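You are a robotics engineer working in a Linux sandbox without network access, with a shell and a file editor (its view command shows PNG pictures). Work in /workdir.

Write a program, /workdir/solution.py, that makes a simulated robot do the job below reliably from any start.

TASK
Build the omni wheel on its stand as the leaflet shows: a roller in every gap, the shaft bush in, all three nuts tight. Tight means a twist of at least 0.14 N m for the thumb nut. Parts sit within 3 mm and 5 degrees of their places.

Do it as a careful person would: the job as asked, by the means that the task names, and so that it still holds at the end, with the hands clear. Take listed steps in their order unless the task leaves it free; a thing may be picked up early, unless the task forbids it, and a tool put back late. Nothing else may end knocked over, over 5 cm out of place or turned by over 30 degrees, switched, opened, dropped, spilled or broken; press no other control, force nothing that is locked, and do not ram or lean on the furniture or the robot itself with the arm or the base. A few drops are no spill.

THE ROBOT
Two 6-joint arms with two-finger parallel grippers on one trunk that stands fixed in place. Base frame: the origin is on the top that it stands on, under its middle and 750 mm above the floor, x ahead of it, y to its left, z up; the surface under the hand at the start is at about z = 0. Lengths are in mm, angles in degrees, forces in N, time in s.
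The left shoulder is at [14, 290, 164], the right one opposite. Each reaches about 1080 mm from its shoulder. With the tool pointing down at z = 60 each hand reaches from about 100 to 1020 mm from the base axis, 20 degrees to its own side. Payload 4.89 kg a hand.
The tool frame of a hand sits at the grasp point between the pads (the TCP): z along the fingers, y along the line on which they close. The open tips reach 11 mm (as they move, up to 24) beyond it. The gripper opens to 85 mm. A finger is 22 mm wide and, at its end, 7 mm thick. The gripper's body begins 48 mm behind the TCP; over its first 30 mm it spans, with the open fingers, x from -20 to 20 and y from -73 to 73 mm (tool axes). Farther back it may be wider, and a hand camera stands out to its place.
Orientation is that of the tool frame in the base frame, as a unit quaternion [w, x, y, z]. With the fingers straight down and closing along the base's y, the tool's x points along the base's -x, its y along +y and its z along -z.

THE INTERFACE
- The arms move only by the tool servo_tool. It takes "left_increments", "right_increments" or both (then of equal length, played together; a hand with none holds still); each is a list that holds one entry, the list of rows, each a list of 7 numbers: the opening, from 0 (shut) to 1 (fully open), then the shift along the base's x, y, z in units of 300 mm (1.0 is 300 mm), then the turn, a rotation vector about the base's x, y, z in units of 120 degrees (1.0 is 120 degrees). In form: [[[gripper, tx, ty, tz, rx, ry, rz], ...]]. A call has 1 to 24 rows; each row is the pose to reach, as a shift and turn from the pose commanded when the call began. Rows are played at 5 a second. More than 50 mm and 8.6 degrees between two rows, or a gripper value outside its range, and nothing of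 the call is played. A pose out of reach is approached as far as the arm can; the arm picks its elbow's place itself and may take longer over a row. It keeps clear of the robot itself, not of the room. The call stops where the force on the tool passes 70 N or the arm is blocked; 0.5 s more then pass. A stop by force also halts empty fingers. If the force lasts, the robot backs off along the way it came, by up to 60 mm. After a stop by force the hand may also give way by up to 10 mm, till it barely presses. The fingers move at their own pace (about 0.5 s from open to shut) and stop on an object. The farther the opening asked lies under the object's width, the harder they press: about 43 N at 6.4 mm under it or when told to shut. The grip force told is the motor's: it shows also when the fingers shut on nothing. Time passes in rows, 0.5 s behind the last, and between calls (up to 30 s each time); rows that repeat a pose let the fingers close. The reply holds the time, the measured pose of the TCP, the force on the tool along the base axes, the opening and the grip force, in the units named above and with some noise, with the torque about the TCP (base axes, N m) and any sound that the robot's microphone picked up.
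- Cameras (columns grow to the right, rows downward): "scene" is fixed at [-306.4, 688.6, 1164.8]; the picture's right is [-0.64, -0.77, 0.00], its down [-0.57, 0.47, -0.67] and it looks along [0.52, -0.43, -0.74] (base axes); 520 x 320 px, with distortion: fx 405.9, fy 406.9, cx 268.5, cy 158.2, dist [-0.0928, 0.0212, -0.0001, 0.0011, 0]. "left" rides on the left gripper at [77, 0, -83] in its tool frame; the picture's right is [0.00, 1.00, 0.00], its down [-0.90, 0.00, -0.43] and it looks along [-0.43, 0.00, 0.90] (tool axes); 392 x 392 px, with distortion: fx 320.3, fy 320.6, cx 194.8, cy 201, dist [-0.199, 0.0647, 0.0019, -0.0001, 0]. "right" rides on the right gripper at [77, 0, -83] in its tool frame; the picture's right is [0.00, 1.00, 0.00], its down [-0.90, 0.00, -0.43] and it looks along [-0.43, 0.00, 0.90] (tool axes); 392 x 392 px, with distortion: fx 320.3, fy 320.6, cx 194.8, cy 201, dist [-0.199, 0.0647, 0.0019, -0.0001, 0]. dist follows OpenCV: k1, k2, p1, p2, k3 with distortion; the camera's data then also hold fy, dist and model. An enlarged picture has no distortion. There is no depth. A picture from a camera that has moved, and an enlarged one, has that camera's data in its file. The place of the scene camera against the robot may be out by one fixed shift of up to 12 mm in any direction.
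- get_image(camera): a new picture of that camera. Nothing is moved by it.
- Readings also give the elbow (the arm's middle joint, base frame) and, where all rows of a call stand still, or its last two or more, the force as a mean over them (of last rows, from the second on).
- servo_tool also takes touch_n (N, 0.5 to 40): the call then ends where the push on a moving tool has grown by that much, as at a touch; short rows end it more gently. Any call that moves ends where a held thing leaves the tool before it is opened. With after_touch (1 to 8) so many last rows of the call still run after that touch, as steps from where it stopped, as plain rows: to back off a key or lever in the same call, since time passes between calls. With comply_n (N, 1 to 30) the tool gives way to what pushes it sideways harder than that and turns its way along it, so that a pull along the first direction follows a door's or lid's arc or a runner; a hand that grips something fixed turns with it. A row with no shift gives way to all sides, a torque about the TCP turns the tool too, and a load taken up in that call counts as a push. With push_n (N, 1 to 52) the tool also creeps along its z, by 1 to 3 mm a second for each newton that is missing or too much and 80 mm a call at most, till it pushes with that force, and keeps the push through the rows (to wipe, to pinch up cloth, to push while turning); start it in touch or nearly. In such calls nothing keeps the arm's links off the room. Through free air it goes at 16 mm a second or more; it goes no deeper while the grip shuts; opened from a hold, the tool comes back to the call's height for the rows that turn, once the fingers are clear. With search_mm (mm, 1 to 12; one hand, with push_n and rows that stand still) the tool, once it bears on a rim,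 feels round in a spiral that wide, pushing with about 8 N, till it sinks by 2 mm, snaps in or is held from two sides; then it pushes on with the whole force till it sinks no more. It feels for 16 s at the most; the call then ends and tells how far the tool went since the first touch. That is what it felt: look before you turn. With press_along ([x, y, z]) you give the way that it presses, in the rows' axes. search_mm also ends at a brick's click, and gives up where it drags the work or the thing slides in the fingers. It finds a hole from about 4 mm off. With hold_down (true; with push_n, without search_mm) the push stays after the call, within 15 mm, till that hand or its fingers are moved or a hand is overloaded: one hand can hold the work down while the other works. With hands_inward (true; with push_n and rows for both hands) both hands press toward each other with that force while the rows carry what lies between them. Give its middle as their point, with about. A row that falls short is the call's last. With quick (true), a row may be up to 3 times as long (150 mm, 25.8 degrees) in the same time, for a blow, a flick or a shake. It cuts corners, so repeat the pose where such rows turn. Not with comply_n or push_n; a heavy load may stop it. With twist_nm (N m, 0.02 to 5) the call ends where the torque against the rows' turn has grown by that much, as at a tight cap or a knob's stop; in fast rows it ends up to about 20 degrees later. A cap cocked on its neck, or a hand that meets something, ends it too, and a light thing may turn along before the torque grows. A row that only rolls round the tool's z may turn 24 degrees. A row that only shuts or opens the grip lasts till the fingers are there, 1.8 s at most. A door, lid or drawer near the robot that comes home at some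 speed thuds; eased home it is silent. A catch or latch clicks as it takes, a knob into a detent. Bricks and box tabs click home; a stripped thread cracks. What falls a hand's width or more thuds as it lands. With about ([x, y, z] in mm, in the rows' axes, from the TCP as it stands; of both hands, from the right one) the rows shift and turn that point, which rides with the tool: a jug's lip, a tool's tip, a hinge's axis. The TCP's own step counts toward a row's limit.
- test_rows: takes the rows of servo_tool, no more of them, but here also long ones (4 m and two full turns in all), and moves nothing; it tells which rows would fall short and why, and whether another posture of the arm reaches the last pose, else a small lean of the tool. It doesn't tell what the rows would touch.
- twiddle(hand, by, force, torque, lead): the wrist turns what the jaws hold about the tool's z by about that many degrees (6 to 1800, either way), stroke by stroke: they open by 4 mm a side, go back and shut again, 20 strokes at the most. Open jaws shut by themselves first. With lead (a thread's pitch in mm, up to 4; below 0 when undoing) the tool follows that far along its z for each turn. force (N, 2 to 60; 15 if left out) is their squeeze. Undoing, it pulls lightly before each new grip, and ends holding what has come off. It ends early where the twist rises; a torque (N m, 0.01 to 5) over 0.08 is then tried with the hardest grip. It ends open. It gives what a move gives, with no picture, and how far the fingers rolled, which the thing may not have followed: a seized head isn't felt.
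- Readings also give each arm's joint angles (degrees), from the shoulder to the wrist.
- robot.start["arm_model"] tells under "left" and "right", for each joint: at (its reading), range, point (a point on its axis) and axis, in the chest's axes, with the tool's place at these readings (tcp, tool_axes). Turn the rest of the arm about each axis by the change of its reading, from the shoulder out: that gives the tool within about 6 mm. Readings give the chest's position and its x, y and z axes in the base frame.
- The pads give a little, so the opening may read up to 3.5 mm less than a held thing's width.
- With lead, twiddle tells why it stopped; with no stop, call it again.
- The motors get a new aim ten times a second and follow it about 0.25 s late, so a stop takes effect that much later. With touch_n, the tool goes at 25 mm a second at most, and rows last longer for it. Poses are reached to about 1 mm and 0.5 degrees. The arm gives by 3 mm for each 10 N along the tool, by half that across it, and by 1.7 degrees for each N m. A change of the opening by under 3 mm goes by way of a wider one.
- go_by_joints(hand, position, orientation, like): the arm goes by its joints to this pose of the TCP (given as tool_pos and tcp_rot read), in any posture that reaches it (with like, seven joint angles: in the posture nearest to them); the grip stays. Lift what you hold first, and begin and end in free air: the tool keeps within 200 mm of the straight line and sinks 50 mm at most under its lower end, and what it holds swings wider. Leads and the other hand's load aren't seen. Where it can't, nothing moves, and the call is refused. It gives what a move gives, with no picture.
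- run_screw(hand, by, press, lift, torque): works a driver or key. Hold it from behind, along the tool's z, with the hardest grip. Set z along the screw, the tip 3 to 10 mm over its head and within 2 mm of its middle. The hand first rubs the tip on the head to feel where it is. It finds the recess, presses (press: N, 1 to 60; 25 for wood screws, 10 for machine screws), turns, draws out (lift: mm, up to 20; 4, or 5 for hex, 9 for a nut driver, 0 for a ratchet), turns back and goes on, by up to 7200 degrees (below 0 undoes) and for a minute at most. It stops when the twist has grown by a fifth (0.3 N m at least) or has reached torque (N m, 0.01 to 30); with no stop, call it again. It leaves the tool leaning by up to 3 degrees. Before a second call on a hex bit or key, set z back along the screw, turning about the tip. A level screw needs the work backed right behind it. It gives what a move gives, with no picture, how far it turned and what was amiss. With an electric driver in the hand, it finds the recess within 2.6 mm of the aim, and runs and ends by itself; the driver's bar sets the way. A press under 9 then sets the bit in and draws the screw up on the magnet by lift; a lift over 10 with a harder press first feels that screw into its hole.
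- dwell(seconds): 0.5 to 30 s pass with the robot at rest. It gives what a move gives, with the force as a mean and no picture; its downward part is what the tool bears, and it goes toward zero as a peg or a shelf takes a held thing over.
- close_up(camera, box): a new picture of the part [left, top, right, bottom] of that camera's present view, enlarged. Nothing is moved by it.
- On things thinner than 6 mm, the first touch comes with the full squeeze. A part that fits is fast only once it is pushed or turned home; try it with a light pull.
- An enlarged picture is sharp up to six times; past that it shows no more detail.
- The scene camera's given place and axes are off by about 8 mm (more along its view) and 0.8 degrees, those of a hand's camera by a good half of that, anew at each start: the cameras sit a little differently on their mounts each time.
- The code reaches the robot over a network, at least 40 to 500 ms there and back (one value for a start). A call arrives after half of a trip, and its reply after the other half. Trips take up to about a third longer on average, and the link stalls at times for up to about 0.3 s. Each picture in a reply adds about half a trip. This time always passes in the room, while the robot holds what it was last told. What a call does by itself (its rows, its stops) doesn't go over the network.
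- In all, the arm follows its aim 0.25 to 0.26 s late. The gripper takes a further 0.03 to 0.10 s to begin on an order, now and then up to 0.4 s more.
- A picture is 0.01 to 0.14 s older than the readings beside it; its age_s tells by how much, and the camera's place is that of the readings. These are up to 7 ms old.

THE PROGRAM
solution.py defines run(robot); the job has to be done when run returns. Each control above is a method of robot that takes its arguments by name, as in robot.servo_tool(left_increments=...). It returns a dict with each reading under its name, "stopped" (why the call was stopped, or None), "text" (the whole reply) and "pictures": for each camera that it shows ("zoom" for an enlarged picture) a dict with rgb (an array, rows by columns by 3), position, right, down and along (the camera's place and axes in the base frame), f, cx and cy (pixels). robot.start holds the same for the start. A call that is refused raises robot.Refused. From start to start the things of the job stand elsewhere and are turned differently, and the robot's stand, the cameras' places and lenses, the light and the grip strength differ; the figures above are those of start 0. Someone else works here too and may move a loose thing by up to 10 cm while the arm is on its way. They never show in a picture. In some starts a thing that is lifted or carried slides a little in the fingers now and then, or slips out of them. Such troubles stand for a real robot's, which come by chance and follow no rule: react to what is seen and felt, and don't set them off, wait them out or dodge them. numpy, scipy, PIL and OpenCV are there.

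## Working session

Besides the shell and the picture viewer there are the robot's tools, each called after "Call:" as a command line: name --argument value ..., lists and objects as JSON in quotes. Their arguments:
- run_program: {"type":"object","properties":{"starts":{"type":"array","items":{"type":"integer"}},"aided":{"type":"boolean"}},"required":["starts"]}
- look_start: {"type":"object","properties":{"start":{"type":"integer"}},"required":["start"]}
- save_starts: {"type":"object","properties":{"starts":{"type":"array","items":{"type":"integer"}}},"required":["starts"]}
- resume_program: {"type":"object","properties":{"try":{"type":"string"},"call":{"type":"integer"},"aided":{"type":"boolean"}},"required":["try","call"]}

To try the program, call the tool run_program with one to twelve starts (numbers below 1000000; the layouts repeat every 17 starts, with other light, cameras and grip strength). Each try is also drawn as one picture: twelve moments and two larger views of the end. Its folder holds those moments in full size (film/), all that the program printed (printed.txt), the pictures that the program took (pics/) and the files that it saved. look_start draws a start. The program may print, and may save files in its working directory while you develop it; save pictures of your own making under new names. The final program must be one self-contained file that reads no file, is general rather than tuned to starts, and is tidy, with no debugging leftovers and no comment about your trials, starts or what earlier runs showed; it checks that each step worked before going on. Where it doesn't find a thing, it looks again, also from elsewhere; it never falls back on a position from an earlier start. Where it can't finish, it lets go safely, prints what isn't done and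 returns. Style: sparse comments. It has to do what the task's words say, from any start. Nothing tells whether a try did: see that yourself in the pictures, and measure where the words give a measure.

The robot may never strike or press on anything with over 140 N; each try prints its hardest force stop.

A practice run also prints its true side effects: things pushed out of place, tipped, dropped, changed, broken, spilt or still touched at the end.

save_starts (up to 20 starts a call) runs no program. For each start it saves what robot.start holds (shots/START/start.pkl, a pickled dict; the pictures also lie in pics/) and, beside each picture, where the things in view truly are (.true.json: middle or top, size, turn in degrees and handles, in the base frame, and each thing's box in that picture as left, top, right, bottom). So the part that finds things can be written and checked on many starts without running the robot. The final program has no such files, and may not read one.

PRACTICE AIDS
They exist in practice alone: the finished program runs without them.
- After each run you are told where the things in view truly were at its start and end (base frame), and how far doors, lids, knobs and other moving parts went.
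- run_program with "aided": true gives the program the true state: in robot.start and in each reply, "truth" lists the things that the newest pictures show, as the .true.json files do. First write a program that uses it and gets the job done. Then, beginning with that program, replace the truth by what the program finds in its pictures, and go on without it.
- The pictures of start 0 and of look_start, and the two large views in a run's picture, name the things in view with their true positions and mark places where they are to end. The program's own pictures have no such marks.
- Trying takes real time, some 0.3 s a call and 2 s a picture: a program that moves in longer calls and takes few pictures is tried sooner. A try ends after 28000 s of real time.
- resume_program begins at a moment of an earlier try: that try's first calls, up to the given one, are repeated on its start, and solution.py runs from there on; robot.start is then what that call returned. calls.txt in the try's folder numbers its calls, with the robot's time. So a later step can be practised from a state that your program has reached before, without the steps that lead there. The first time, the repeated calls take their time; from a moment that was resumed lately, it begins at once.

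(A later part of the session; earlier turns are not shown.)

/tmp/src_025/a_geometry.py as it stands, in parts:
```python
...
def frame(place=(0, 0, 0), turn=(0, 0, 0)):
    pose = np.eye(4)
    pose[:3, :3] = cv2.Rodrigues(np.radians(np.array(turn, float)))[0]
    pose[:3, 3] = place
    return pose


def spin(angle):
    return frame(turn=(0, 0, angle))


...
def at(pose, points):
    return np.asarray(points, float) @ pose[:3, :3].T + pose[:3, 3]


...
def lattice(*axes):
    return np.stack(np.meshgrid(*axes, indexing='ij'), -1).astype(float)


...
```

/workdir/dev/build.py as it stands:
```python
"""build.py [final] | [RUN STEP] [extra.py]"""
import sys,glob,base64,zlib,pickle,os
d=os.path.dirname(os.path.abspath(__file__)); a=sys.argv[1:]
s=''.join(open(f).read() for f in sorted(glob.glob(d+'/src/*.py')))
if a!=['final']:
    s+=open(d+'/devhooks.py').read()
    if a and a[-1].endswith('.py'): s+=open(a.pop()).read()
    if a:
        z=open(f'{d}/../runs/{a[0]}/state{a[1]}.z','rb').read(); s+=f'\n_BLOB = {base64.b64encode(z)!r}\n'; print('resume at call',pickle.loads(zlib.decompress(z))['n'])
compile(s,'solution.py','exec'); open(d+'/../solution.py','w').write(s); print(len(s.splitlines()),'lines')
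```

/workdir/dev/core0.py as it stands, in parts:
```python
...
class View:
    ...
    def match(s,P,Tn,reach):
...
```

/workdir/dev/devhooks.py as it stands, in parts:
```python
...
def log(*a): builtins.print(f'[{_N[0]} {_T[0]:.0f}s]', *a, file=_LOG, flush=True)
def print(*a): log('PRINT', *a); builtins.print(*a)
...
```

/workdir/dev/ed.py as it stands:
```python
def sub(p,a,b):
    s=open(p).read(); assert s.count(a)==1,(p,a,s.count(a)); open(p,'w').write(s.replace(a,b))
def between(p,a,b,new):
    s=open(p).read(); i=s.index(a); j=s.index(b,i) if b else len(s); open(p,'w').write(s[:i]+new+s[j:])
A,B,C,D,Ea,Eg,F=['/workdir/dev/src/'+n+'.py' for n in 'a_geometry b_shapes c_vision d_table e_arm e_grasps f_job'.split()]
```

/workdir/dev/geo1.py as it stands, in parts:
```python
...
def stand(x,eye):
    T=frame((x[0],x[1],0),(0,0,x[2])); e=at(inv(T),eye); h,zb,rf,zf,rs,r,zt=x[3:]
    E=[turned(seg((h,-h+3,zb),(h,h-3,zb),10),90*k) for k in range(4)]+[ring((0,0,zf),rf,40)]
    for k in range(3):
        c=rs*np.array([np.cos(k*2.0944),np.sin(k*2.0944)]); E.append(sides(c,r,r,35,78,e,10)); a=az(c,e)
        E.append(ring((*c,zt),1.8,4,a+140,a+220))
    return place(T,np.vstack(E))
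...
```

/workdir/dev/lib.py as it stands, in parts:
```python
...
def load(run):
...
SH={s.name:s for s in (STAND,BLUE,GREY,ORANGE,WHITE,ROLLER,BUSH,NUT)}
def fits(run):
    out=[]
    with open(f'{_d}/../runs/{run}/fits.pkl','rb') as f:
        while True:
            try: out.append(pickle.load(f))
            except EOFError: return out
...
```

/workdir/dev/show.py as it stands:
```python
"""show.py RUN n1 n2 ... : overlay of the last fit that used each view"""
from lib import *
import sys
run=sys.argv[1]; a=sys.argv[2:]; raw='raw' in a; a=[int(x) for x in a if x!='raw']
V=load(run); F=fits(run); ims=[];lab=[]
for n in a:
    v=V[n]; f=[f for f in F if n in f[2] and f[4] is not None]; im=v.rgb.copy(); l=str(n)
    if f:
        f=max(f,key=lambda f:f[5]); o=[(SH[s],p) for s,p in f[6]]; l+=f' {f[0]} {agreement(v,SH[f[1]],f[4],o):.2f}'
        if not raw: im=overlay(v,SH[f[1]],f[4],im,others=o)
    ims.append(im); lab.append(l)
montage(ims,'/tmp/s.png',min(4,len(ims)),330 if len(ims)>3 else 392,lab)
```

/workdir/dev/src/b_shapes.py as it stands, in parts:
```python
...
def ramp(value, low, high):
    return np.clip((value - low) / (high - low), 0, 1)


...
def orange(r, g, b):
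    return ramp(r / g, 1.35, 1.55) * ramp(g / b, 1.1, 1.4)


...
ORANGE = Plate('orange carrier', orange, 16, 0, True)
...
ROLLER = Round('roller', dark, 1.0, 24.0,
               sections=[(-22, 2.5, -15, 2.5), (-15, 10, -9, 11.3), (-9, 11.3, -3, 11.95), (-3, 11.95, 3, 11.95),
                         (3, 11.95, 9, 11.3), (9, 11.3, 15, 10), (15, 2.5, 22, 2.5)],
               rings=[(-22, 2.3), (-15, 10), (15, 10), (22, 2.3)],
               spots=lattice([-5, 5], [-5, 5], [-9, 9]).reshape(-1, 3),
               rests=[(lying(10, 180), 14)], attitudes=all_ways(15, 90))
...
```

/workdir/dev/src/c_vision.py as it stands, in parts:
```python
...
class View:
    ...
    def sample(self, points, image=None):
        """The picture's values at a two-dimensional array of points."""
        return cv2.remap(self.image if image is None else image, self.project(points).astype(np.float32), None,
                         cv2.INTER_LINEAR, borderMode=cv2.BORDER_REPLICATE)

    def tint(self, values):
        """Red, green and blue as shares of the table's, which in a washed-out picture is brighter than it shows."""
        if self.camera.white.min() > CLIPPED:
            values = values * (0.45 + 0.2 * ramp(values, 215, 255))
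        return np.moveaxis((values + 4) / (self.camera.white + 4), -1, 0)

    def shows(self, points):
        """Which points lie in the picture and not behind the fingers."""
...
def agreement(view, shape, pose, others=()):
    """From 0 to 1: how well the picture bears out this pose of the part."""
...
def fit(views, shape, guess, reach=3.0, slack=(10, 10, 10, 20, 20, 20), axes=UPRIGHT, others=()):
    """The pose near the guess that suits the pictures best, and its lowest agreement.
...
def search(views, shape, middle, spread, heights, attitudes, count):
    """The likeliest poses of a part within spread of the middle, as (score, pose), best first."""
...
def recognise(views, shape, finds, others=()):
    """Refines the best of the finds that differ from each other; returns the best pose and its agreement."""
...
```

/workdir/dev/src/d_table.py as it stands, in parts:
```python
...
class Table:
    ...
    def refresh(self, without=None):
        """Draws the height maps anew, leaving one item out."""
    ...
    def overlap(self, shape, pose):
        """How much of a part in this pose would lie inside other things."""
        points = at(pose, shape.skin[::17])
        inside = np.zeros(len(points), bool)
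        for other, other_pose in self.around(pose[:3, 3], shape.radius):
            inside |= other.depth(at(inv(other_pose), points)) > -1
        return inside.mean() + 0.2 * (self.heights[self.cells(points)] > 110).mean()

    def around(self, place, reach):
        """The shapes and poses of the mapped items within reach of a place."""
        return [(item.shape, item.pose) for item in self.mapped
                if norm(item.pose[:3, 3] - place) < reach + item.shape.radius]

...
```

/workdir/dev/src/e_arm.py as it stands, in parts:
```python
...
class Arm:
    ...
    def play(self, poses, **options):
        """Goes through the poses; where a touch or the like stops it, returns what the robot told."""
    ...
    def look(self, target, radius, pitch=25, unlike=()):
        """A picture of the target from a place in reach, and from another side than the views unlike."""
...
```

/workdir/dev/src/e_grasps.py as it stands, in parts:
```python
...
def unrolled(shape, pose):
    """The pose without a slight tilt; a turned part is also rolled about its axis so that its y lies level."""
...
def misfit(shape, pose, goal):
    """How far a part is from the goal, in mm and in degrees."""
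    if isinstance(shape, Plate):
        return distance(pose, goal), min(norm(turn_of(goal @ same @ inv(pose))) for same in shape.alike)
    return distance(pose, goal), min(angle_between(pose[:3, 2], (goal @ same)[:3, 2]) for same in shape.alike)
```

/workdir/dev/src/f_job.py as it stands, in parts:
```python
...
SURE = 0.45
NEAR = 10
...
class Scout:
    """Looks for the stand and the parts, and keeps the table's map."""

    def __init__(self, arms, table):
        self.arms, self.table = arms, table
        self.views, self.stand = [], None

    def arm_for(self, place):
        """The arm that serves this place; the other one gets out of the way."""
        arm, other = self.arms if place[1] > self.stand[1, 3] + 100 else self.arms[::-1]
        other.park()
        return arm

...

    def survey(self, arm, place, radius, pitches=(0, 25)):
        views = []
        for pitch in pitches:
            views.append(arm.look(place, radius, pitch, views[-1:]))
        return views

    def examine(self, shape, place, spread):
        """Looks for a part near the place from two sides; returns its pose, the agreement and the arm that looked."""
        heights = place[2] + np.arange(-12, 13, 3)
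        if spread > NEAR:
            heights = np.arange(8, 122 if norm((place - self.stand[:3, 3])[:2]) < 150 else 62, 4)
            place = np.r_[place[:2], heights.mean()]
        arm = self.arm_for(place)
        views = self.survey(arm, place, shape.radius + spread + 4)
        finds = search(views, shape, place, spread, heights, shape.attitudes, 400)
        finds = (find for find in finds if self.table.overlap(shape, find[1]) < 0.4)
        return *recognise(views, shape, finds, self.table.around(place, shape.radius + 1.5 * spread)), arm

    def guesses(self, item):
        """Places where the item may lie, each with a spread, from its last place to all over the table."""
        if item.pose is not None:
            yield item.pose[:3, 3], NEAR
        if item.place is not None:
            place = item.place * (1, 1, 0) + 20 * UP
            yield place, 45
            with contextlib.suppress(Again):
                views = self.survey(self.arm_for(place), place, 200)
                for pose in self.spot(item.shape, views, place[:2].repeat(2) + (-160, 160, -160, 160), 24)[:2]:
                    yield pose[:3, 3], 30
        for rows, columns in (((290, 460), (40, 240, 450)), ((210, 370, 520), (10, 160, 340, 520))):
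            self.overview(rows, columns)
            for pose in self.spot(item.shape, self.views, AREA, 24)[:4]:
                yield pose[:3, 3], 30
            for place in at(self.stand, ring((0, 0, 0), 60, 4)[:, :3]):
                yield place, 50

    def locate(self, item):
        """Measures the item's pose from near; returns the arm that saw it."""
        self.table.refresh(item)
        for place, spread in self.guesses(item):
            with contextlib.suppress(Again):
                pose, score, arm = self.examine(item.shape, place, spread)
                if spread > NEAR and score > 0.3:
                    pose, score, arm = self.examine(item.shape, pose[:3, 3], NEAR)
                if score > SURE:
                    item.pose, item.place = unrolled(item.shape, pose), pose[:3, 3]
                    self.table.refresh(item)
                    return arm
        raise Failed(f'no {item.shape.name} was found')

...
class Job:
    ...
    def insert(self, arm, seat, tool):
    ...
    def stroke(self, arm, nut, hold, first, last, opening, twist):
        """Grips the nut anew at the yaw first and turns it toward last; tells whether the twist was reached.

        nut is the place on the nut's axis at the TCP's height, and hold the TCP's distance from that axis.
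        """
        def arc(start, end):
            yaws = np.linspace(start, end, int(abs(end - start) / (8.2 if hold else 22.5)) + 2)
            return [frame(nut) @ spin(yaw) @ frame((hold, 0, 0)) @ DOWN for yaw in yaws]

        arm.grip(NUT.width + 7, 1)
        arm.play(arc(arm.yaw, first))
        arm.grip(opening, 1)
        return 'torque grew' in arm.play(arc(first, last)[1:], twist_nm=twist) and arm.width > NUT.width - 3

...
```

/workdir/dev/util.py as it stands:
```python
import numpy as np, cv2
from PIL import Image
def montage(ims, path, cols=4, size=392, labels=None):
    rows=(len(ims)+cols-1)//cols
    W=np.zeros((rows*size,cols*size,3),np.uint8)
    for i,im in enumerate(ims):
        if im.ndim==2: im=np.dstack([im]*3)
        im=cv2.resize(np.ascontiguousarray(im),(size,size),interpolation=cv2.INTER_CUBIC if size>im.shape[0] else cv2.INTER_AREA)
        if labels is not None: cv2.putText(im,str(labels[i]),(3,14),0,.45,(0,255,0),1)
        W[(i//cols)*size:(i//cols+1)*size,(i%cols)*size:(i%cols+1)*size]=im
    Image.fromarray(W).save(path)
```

```bash
cd /workdir/dev; grep -B12 -A14 "steps farther" ../runs/031_start63/log.txt | cut -c1-200 | sed 's/stopped in row/row/; s/(right hand): the force on the tool changed by as much as was asked; the commanded pose now//'; echo; grep -E "left|carrier|cover" ../runs/031_start69/log.txt | grep -v "   <" | cut -c1-190 | head -24
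```

```text
[692 1123s]   examine right nut [479.6 -20.9  20. ] 45 [689, 692] -> [480.67 -25.25   7.83] tilt 0.5 ax 92 yaw -59.3 score 0.74
[698 1131s]   examine right nut [480.7 -25.3   7.8] 10 [695, 698] -> [480.47 -24.77   7.3 ] tilt 1.7 ax 0 yaw 60.5 score 0.85
[699 1131s]   plan seat pick [ 0. -0. 30.] put [ 0. -0. 45.] [-0.   -0.   22.82]
[702 1136s]   fit pick nut [702] [481.39 -25.02   7.22] tilt 0.2 ax 55 yaw 0.4 d [ 0.92 -0.25 -0.08] [-0.2  0.1  0. ] score 0.88
[705 1142s]   grip 11.0 -> 19.1 [480.92 -25.33  29.71] err [-0.39 -0.26 -0.28] F [-0.1 -0.8  0. ]
[709 1147s]   fit measure_load nut [709] [316.62  23.89 117.35] tilt 0.1 ax 65 yaw 15.3 d [0.1  0.21 0.1 ] [-0.1  0.  -0. ] score 0.89
[718 1170s]   stroke 0 0.12 -> inf 19.8 [ 0.1  0.4 -0.2] -0.02 gf 7.8
[722 1180s]   stroke 0 0.12 -> inf 19.2 [0.3 3.8 1.2] 0.02 gf 5.3
[726 1190s]   stroke 0 0.12 -> inf 19.9 [-0.8 -1.5  0.1] -0.04 gf 8.1
[730 1201s]   stroke 0 0.12 -> inf 19.2 [ 0.4  0.8 -3. ] -0.01 gf 8.6
[734 1212s]   stroke 0 0.12 -> inf 19.2 [-1.3  0.2  0. ] -0.04 gf 4.0
[737 1219s]       < servo_tool {} row 1 (right hand): the held thing left the tool; the commanded pose is now the measured one | STOP [316.5, 23.0, 126.5] [0.2, 0.5, 1.4] 17.5
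[737 1219s] PRINT nut: row 1 steps farther than a row can; nothing moved; trying again
[743 1225s]   examine right nut [315.8  23.8  93.5] 10 [740, 743] -> [315.68  23.27  94.74] tilt 1.6 ax 84 yaw 60.2 score 0.82
[751 1245s]   stroke 0 0.12 -> inf 20.0 [ 0.   1.1 -0.7] -0.02 gf 7.5
[755 1256s]       < servo_tool {'twist_nm': 0.12} row 14 (right hand): the held thing left the tool; the commanded pose is now the measured one | STOP [317.1, 23.9, 125.3] [0.7, 0.2, 0.3] 1
[755 1256s]   stroke 0 0.12 -> inf 16.8 [0.7 0.2 0.3] -0.01 gf 0.0
[759 1267s]   stroke 0 0.12 -> inf 17.5 [-0.4 -0.7  6.7] 0.0 gf 0.1
[763 1279s]   stroke 0 0.12 -> inf 19.7 [-0.4 -0.1  0.8] -0.05 gf 8.9
[767 1295s]   stroke 0 0.12 -> inf 16.8 [-0.3  1.5  4.8] 0.0 gf 0.1
[771 1304s]       < servo_tool {'twist_nm': 0.12} row 3 (right hand): the held thing left the tool; the commanded pose is now the measured one | STOP [317.1, 24.5, 124.7] [0.0, -0.6, 0.2] 1
[771 1304s]   stroke 0 0.12 -> inf 16.7 [ 0.  -0.6  0.2] -0.04 gf 0.1
[772 1304s]   nut height 0.26
[781 1318s]       < servo_tool {'twist_nm': 0.18200000000000002} row 2 (right hand): the torque grew by the amount asked; the commanded pose is now the measured one | STOP [310.4, 27.3, 115
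[781 1318s]   stroke 6 0.18 -> 3 20.0 [-0.3 -0.9  0.3] 0.03 gf 38.0
[785 1323s]       < servo_tool {'twist_nm': 0.18200000000000002} row 2 (right hand): the torque grew by the amount asked; the commanded pose is now the measured one | STOP [310.9, 27.1, 114
[785 1323s]   stroke 6 0.18 -> 1 19.2 [-0.3  0.7  0.3] -0.03 gf 37.8

[55 95s] calibrate left [329.81 -50.01  33.44] tilt 0.2 ax -88 yaw -0.3 [ 2.36  7.42 -6.13] [ 0.68 -0.3   0.32] [-0.26  0.02 -1.03]
[81 138s]   map blue carrier [238.36 355.51  23.62] tilt 0.5 ax -131 yaw 92.1
[81 138s]   map orange carrier [208.15 158.28  20.95] tilt 1.9 ax -149 yaw 5.5
[81 138s]   map white cover [442.08 166.05  17.65] tilt 1.5 ax 42 yaw 74.7
[81 138s]   map grey cover [418.92 387.51  18.15] tilt 1.6 ax 62 yaw 17.1
[81 138s] === STEP 1 blue carrier real 587
[87 176s]   examine left blue carrier [238.4 355.5  23.6] 10 [84, 87] -> [239.13 355.5   23.83] tilt 0.1 ax 31 yaw -28.0 score 0.78
[91 189s]   fit pick blue carrier [91] [239.6  355.09  23.67] tilt 0.5 ax -30 yaw -28.1 d [ 0.47 -0.42 -0.16] [ 0.2  0.4 -0. ] score 0.88
[98 203s]   fit measure_load blue carrier [98] [330.35 -49.13 123.6 ] tilt 0.4 ax -52 yaw -0.5 d [0.51 1.12 0.01] [-0.1  0.1 -0.2] score 0.85
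[106 219s]   fit check_seated blue carrier [103, 106] [329.89 -49.02  49.47] tilt 0.2 ax -45 yaw -0.4 d [ 0.3   0.72 -0.53] [ 0.1  0.1 -0.1] score 0.90
[285 513s] === STEP 8 grey cover real 832
[293 524s]   examine left grey cover [418.9 387.5  18.1] 10 [290, 293] -> [419.89 388.08  17.94] tilt 0.5 ax 35 yaw -102.9 score 0.76
[297 532s]   fit pick grey cover [297] [420.08 388.25  18.04] tilt 0.2 ax 50 yaw -102.9 d [0.2  0.18 0.1 ] [-0.2  0.1 -0. ] score 0.84
[304 547s]   fit measure_load grey cover [304] [328.37 -50.25 119.78] tilt 0.7 ax 3 yaw -120.2 d [ 0.39 -0.92  0.18] [-0.2  0.4  0.1] score 0.70
[312 561s]   fit check_seated grey cover [309, 312] [329.37 -50.15  60.86] tilt 0.7 ax 2 yaw -0.5 d [-0.23 -0.42  0.86] [-0.   0.7 -0.2] score 0.77
[312 561s] === STEP 9 orange carrier real 866
[318 569s]   examine left orange carrier [208.2 158.3  20.9] 10 [315, 318] -> None score 0.00
[324 580s]   examine left orange carrier [208.2 158.3  20. ] 45 [321, 324] -> None score 0.00
[330 592s]   spot orange carrier [327, 330] []
[356 636s]   spot orange carrier [332, 334] [[208.0, 158.0, 21.0]]
[364 654s]   examine left orange carrier [208.1 158.2  21. ] 30 [361, 364] -> None score 0.00
[372 671s]   examine right orange carrier [372.2  -7.5  34. ] 50 [369, 372] -> None score 0.00
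[378 685s]   examine right orange carrier [287.4  -7.1  34. ] 50 [375, 378] -> None score 0.00
[384 700s]   examine right orange carrier [286.9 -91.9  34. ] 50 [381, 384] -> None score 0.00
```

```bash
cd /workdir/dev; python3 show.py 031_start69 315 318 293 309; python3 - <<'E'
from lib import *
V=load('031_start69'); p=frame((209,157,24))@spin(6)
for n in (315,318,321,324,327,330): 
    v=V[n]; s=v.sample(at(p,ORANGE.spots)[None])[0]; print(n,np.median(s,0),ORANGE.colour(*v.tint(s)).mean())
E
```

```text
315 [254.24 254.27 157.17] 0.0
318 [254.15 254.17 150.45] 0.0
321 [254.41 254.32 149.6 ] 0.0
324 [254.31 254.09 149.6 ] 0.0
327 [254.06 253.86 170.79] 0.0
330 [254.14 254.16 135.73] 0.0
```

View /tmp/s.png

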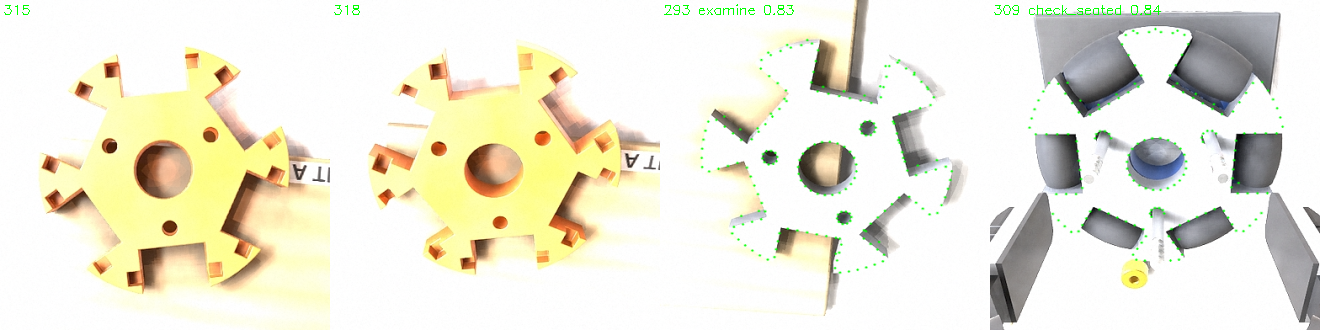

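```bash
cd /workdir/dev; python3 - <<'E'
from lib import *
for d in sorted(glob.glob('../runs/031_*')+glob.glob('../runs/026_*')):
    run=d.split('/')[-1]
    if not os.path.exists(d+'/fits.pkl'): continue
    V=load(run); o=[];w=[]
    for f in fits(run):
        if f[1]=='orange carrier' and f[5]>0.5:
            for n in f[2]:
                v=V[n]; sp=at(f[4],ORANGE.spots); r,g,b=v.tint(v.sample(sp[v.shows(sp)][None])); o.append(np.median(r/b))
    v=V[sorted(V)[2]]; v.camera.white=V[sorted(V)[13]].camera.white; r,g,b=v.tint(v.sample(lattice(range(300,400,10),range(200,330,10),[8])[:,:,0]))
    print(run,np.array(o),'wood',np.median(r/b).round(2))
E
python3 - <<'E'
import sys; sys.path.insert(0,'/workdir/dev')
from ed import *
sub(B,"    return ramp(r / g, 1.35, 1.55) * ramp(g / b, 1.1, 1.4)","    return ramp(r / b, 1.7, 2.1)")
sub(F,"arm.play(arc(first, last)[1:], twist_nm=twist)","arm.play(arc(first, last), twist_nm=twist)")
E
```

```text
026_start60 [3.33 2.96 4.31 3.99 3.99 3.98 4.09 3.98 3.64 3.18] wood 1.42
026_start62 [] wood 1.46
026_start63 [] wood 1.45
026_start66 [3.49 3.8  3.28 2.25 2.17 3.16] wood 1.44
026_start67 [3.46 3.04 3.1  4.   3.61 3.37] wood 1.42
026_start68 [3.46 4.36 4.33 4.16 3.61 3.55] wood 1.45
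026_start70 [3.07 2.87 3.26 3.5  3.42 2.77] wood 1.43
026_start71 [] wood 1.46
026_start72 [3.29 3.94 3.75 3.95 3.94 3.9  3.5  3.12] wood 1.43
026_start73 [3.34 2.48 3.13 2.75 2.49 3.36] wood 1.43
026_start74 [3.27 4.03 3.17 3.9  3.46 3.28] wood 1.45
031_start62 [3.45 3.81 3.71 2.56 2.34 3.27] wood 1.46
031_start63 [3.31 4.13 4.18 3.75 3.59 3.34] wood 1.45
031_start68 [3.48 4.13 4.36 4.21 3.65 3.66] wood 1.45
031_start69 [] wood 1.0
031_start70 [3.08 2.92 3.35 3.65 3.51 2.76] wood 1.43
031_start71 [3.33 4.01 3.52 3.35 3.56 3.24 3.32 3.22 3.9  3.82 3.41] wood 1.45
031_start75 [3.17 3.86 2.7  4.03 3.6  3.23] wood 1.42
031_start76 [3.43 2.9  3.63 3.81 3.54 2.87] wood 1.46
031_start77 [3.56 2.69 3.86 3.71 3.52 3.24] wood 1.43
031_start78 [3.42 3.03 3.55 3.93 3.77 3.28] wood 1.44
031_start79 [3.4  3.79 3.73 2.63 2.42 3.39] wood 1.43
031_start80 [3.31 3.84 3.91 3.75 3.74 3.3 ] wood 1.43
```

```bash
cd /workdir/dev; sed -i 's/ramp(r \/ b, 1.7, 2.1)/ramp(r \/ b, 1.6, 1.95)/' src/b_shapes.py; cat > stats.py <<'E'
import glob,re,sys,collections,numpy as np
S=collections.defaultdict(list); O=collections.defaultdict(list)
for d in sorted(sum((glob.glob(f'../runs/{a}_*') for a in sys.argv[1:]),[])):
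    last=None
    for l in open(d+'/log.txt'):
        m=re.match(r'\[(\d+) \S+\s+(?:fit )?(examine|pick|measure_load|check_seated) (?:left |right )?(\w+).*score ([\d.]+)',l)
        if not m: continue
        n,w,p,s=m.groups(); s=float(s); tag=d.split('start')[1]+':'+n
        if w=='measure_load' and last==(n,w):
            S[w,p][-1]=max(S[w,p][-1],(s,tag+'*')); continue
        if w=='examine' and (s<0.3 or '] 10 [' not in l): continue
        last=(n,w); S[w,p].append((s,tag))
        if w=='check_seated':
            a,b=re.search(r' d \[([^]]*)\] \[([^]]*)\]',l).groups(); O[p].append((np.linalg.norm(np.array(a.split(),float)),np.linalg.norm(np.array(b.split(),float))))
for k in sorted(S): v=sorted(S[k]); print(*k,len(v),'med',v[len(v)//2][0],'low',*[f'{a}@{b}' for a,b in v[:3]])
for p in O: print(p,np.max(O[p],0).round(1),end='; ')
E
python3 stats.py 025 026 031
```

```text
check_seated blue 34 med 0.77 low 0.59@53:105 0.6@79:107 0.61@70:106
check_seated bush 26 med 0.69 low 0.58@56:647 0.62@78:555 0.63@68:597
check_seated grey 30 med 0.81 low 0.65@73:320 0.74@61:306 0.75@55:289
check_seated nut 75 med 0.81 low 0.78@51:810 0.78@55:627 0.78@56:763
check_seated orange 29 med 0.78 low 0.61@53:313 0.65@70:324 0.67@55:314
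check_seated roller 376 med 0.73 low 0.5@60:236 0.51@68:186 0.51@68:223
check_seated white 28 med 0.82 low 0.66@73:660 0.72@68:560 0.75@55:499
examine blue 37 med 0.79 low 0.64@73:87 0.66@65:85 0.69@56:85
examine bush 51 med 0.74 low 0.31@63:599 0.61@66:513 0.64@66:529
examine grey 37 med 0.82 low 0.71@73:301 0.73@71:281 0.74@61:287
examine nut 112 med 0.84 low 0.4@70:562 0.44@70:574 0.53@53:545
examine orange 32 med 0.86 low 0.78@55:295 0.8@52:323 0.8@65:300
examine roller 390 med 0.77 low 0.3@77:462 0.37@62:326 0.6@56:358
examine white 28 med 0.86 low 0.81@68:541 0.82@51:539 0.82@61:507
measure_load blue 42 med 0.87 low 0.73@73:100 0.79@61:96 0.82@55:97
measure_load bush 39 med 0.75 low 0.65@80:516* 0.68@40:696 0.68@67:543
measure_load grey 37 med 0.82 low 0.7@69:304 0.7@73:312 0.72@61:298
measure_load nut 108 med 0.88 low 0.75@62:620 0.75@78:734 0.75@79:749
measure_load orange 35 med 0.85 low 0.76@79:334 0.8@68:342 0.8@73:337
measure_load roller 580 med 0.9 low 0.72@70:483 0.73@73:467 0.73@76:150
measure_load white 37 med 0.85 low 0.75@73:648 0.77@73:652 0.78@55:491
pick blue 37 med 0.86 low 0.04@68:91 0.71@73:92 0.82@56:89
pick bush 50 med 0.75 low 0.1@63:581 0.63@75:546 0.68@66:554
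pick grey 37 med 0.84 low 0.03@40:299 0.03@63:329 0.72@73:305
pick nut 109 med 0.86 low 0.0@61:672 0.35@74:556 0.36@65:791
pick orange 32 med 0.89 low 0.84@61:316 0.86@73:330 0.87@55:299
pick roller 388 med 0.81 low 0.47@62:470 0.48@79:483 0.49@62:152
pick white 28 med 0.89 low 0.77@68:545 0.82@73:641 0.85@51:543
blue [1.5 0.8]; roller [2.1 3. ]; grey [1.2 1. ]; orange [1.4 1.1]; white [1.3 0.6]; bush [2.3 2.6]; nut [1.7 1.8]; 
```

```bash
cd /workdir/dev; python3 - <<'E'
from lib import *
emp=[];full=[]
for d in sorted(glob.glob('../runs/031_*')):
    run=d.split('/')[-1]; V=load(run)
    for f in fits(run):
        if f[0]!='check_seated': continue
        vs=[V[n] for n in f[2]]; o=[(SH[s],p) for s,p in f[6]]
        if f[1]=='roller':
            full.append(np.mean([agreement(v,ROLLER,f[4],o) for v in vs]))
        if 'carrier' in f[1]:
            S=SH[f[1]]; o=o+[(S,f[4])]
            for k in range(6):
                seat=unrolled(ROLLER,f[4]@spin(S.first_gap+60*k)@frame((50,0,-3),(90,0,0)))
                p,_=fit(vs,ROLLER,seat,2,(5,5,5,2,2,2),others=o); m=misfit(ROLLER,p,seat)
                emp.append(np.mean([agreement(v,ROLLER,p,o) for v in vs])*(m[0]<2.7 and m[1]<4.7))
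print(np.sort(full)[:8],np.sort(emp)[-8:])
E
python3 - <<'E'
import sys; sys.path.insert(0,'/workdir/dev')
from ed import *
between(F,'    def survey(','    def guesses','''    def survey(self, arm, place, radius, pitches=(0, 25)):
        views = []
        for pitch in pitches:
            views.append(arm.look(place, radius, pitch, self.poor_views + views[-1:]))
        return views

    def examine(self, shape, place, spread):
        """Looks for a part near the place from two sides; returns its pose, the agreement and the arm that looked."""
        heights = place[2] + np.arange(-12, 13, 3)
        if spread > NEAR:
            heights = np.arange(8, 122 if norm((place - self.stand[:3, 3])[:2]) < 150 else 62, 4)
            place = np.r_[place[:2], heights.mean()]
        arm = self.arm_for(place)
        views = self.survey(arm, place, shape.radius + spread + 4)
        finds = search(views, shape, place, spread, heights, shape.attitudes, 400)
        finds = (find for find in finds if self.table.overlap(shape, find[1]) < 0.4)
        others = self.table.around(place, shape.radius + 1.5 * spread)
        pose, score = recognise(views, shape, finds, others)
        if score > 0:
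            poor = [view for view in views if agreement(view, shape, pose, others) <= SURE]
            self.poor_views = (self.poor_views + poor)[-2:] if len(poor) == 1 else self.poor_views
        return pose, score, arm

''')
sub(F,"self.views, self.stand = [], None","self.views, self.poor_views, self.stand = [], [], None")
sub(F,'''        self.table.refresh(item)
        for place, spread in self.guesses(item):''','''        self.table.refresh(item)
        self.poor_views = []
        for place, spread in self.guesses(item):''')
sub(F,'''    """Looks for the stand and the parts, and keeps the table's map."""''','''    """Looks for the stand and the parts, and keeps the table's map.

    poor_views are those in which the part in question was hidden or glared; their sides are avoided.
    """''')
E
python3 build.py
```

```text
[0.59 0.62 0.64 0.65 0.66 0.66 0.66 0.67] [0.46 0.47 0.47 0.49 0.5  0.51 0.51 0.53]
1765 lines
```

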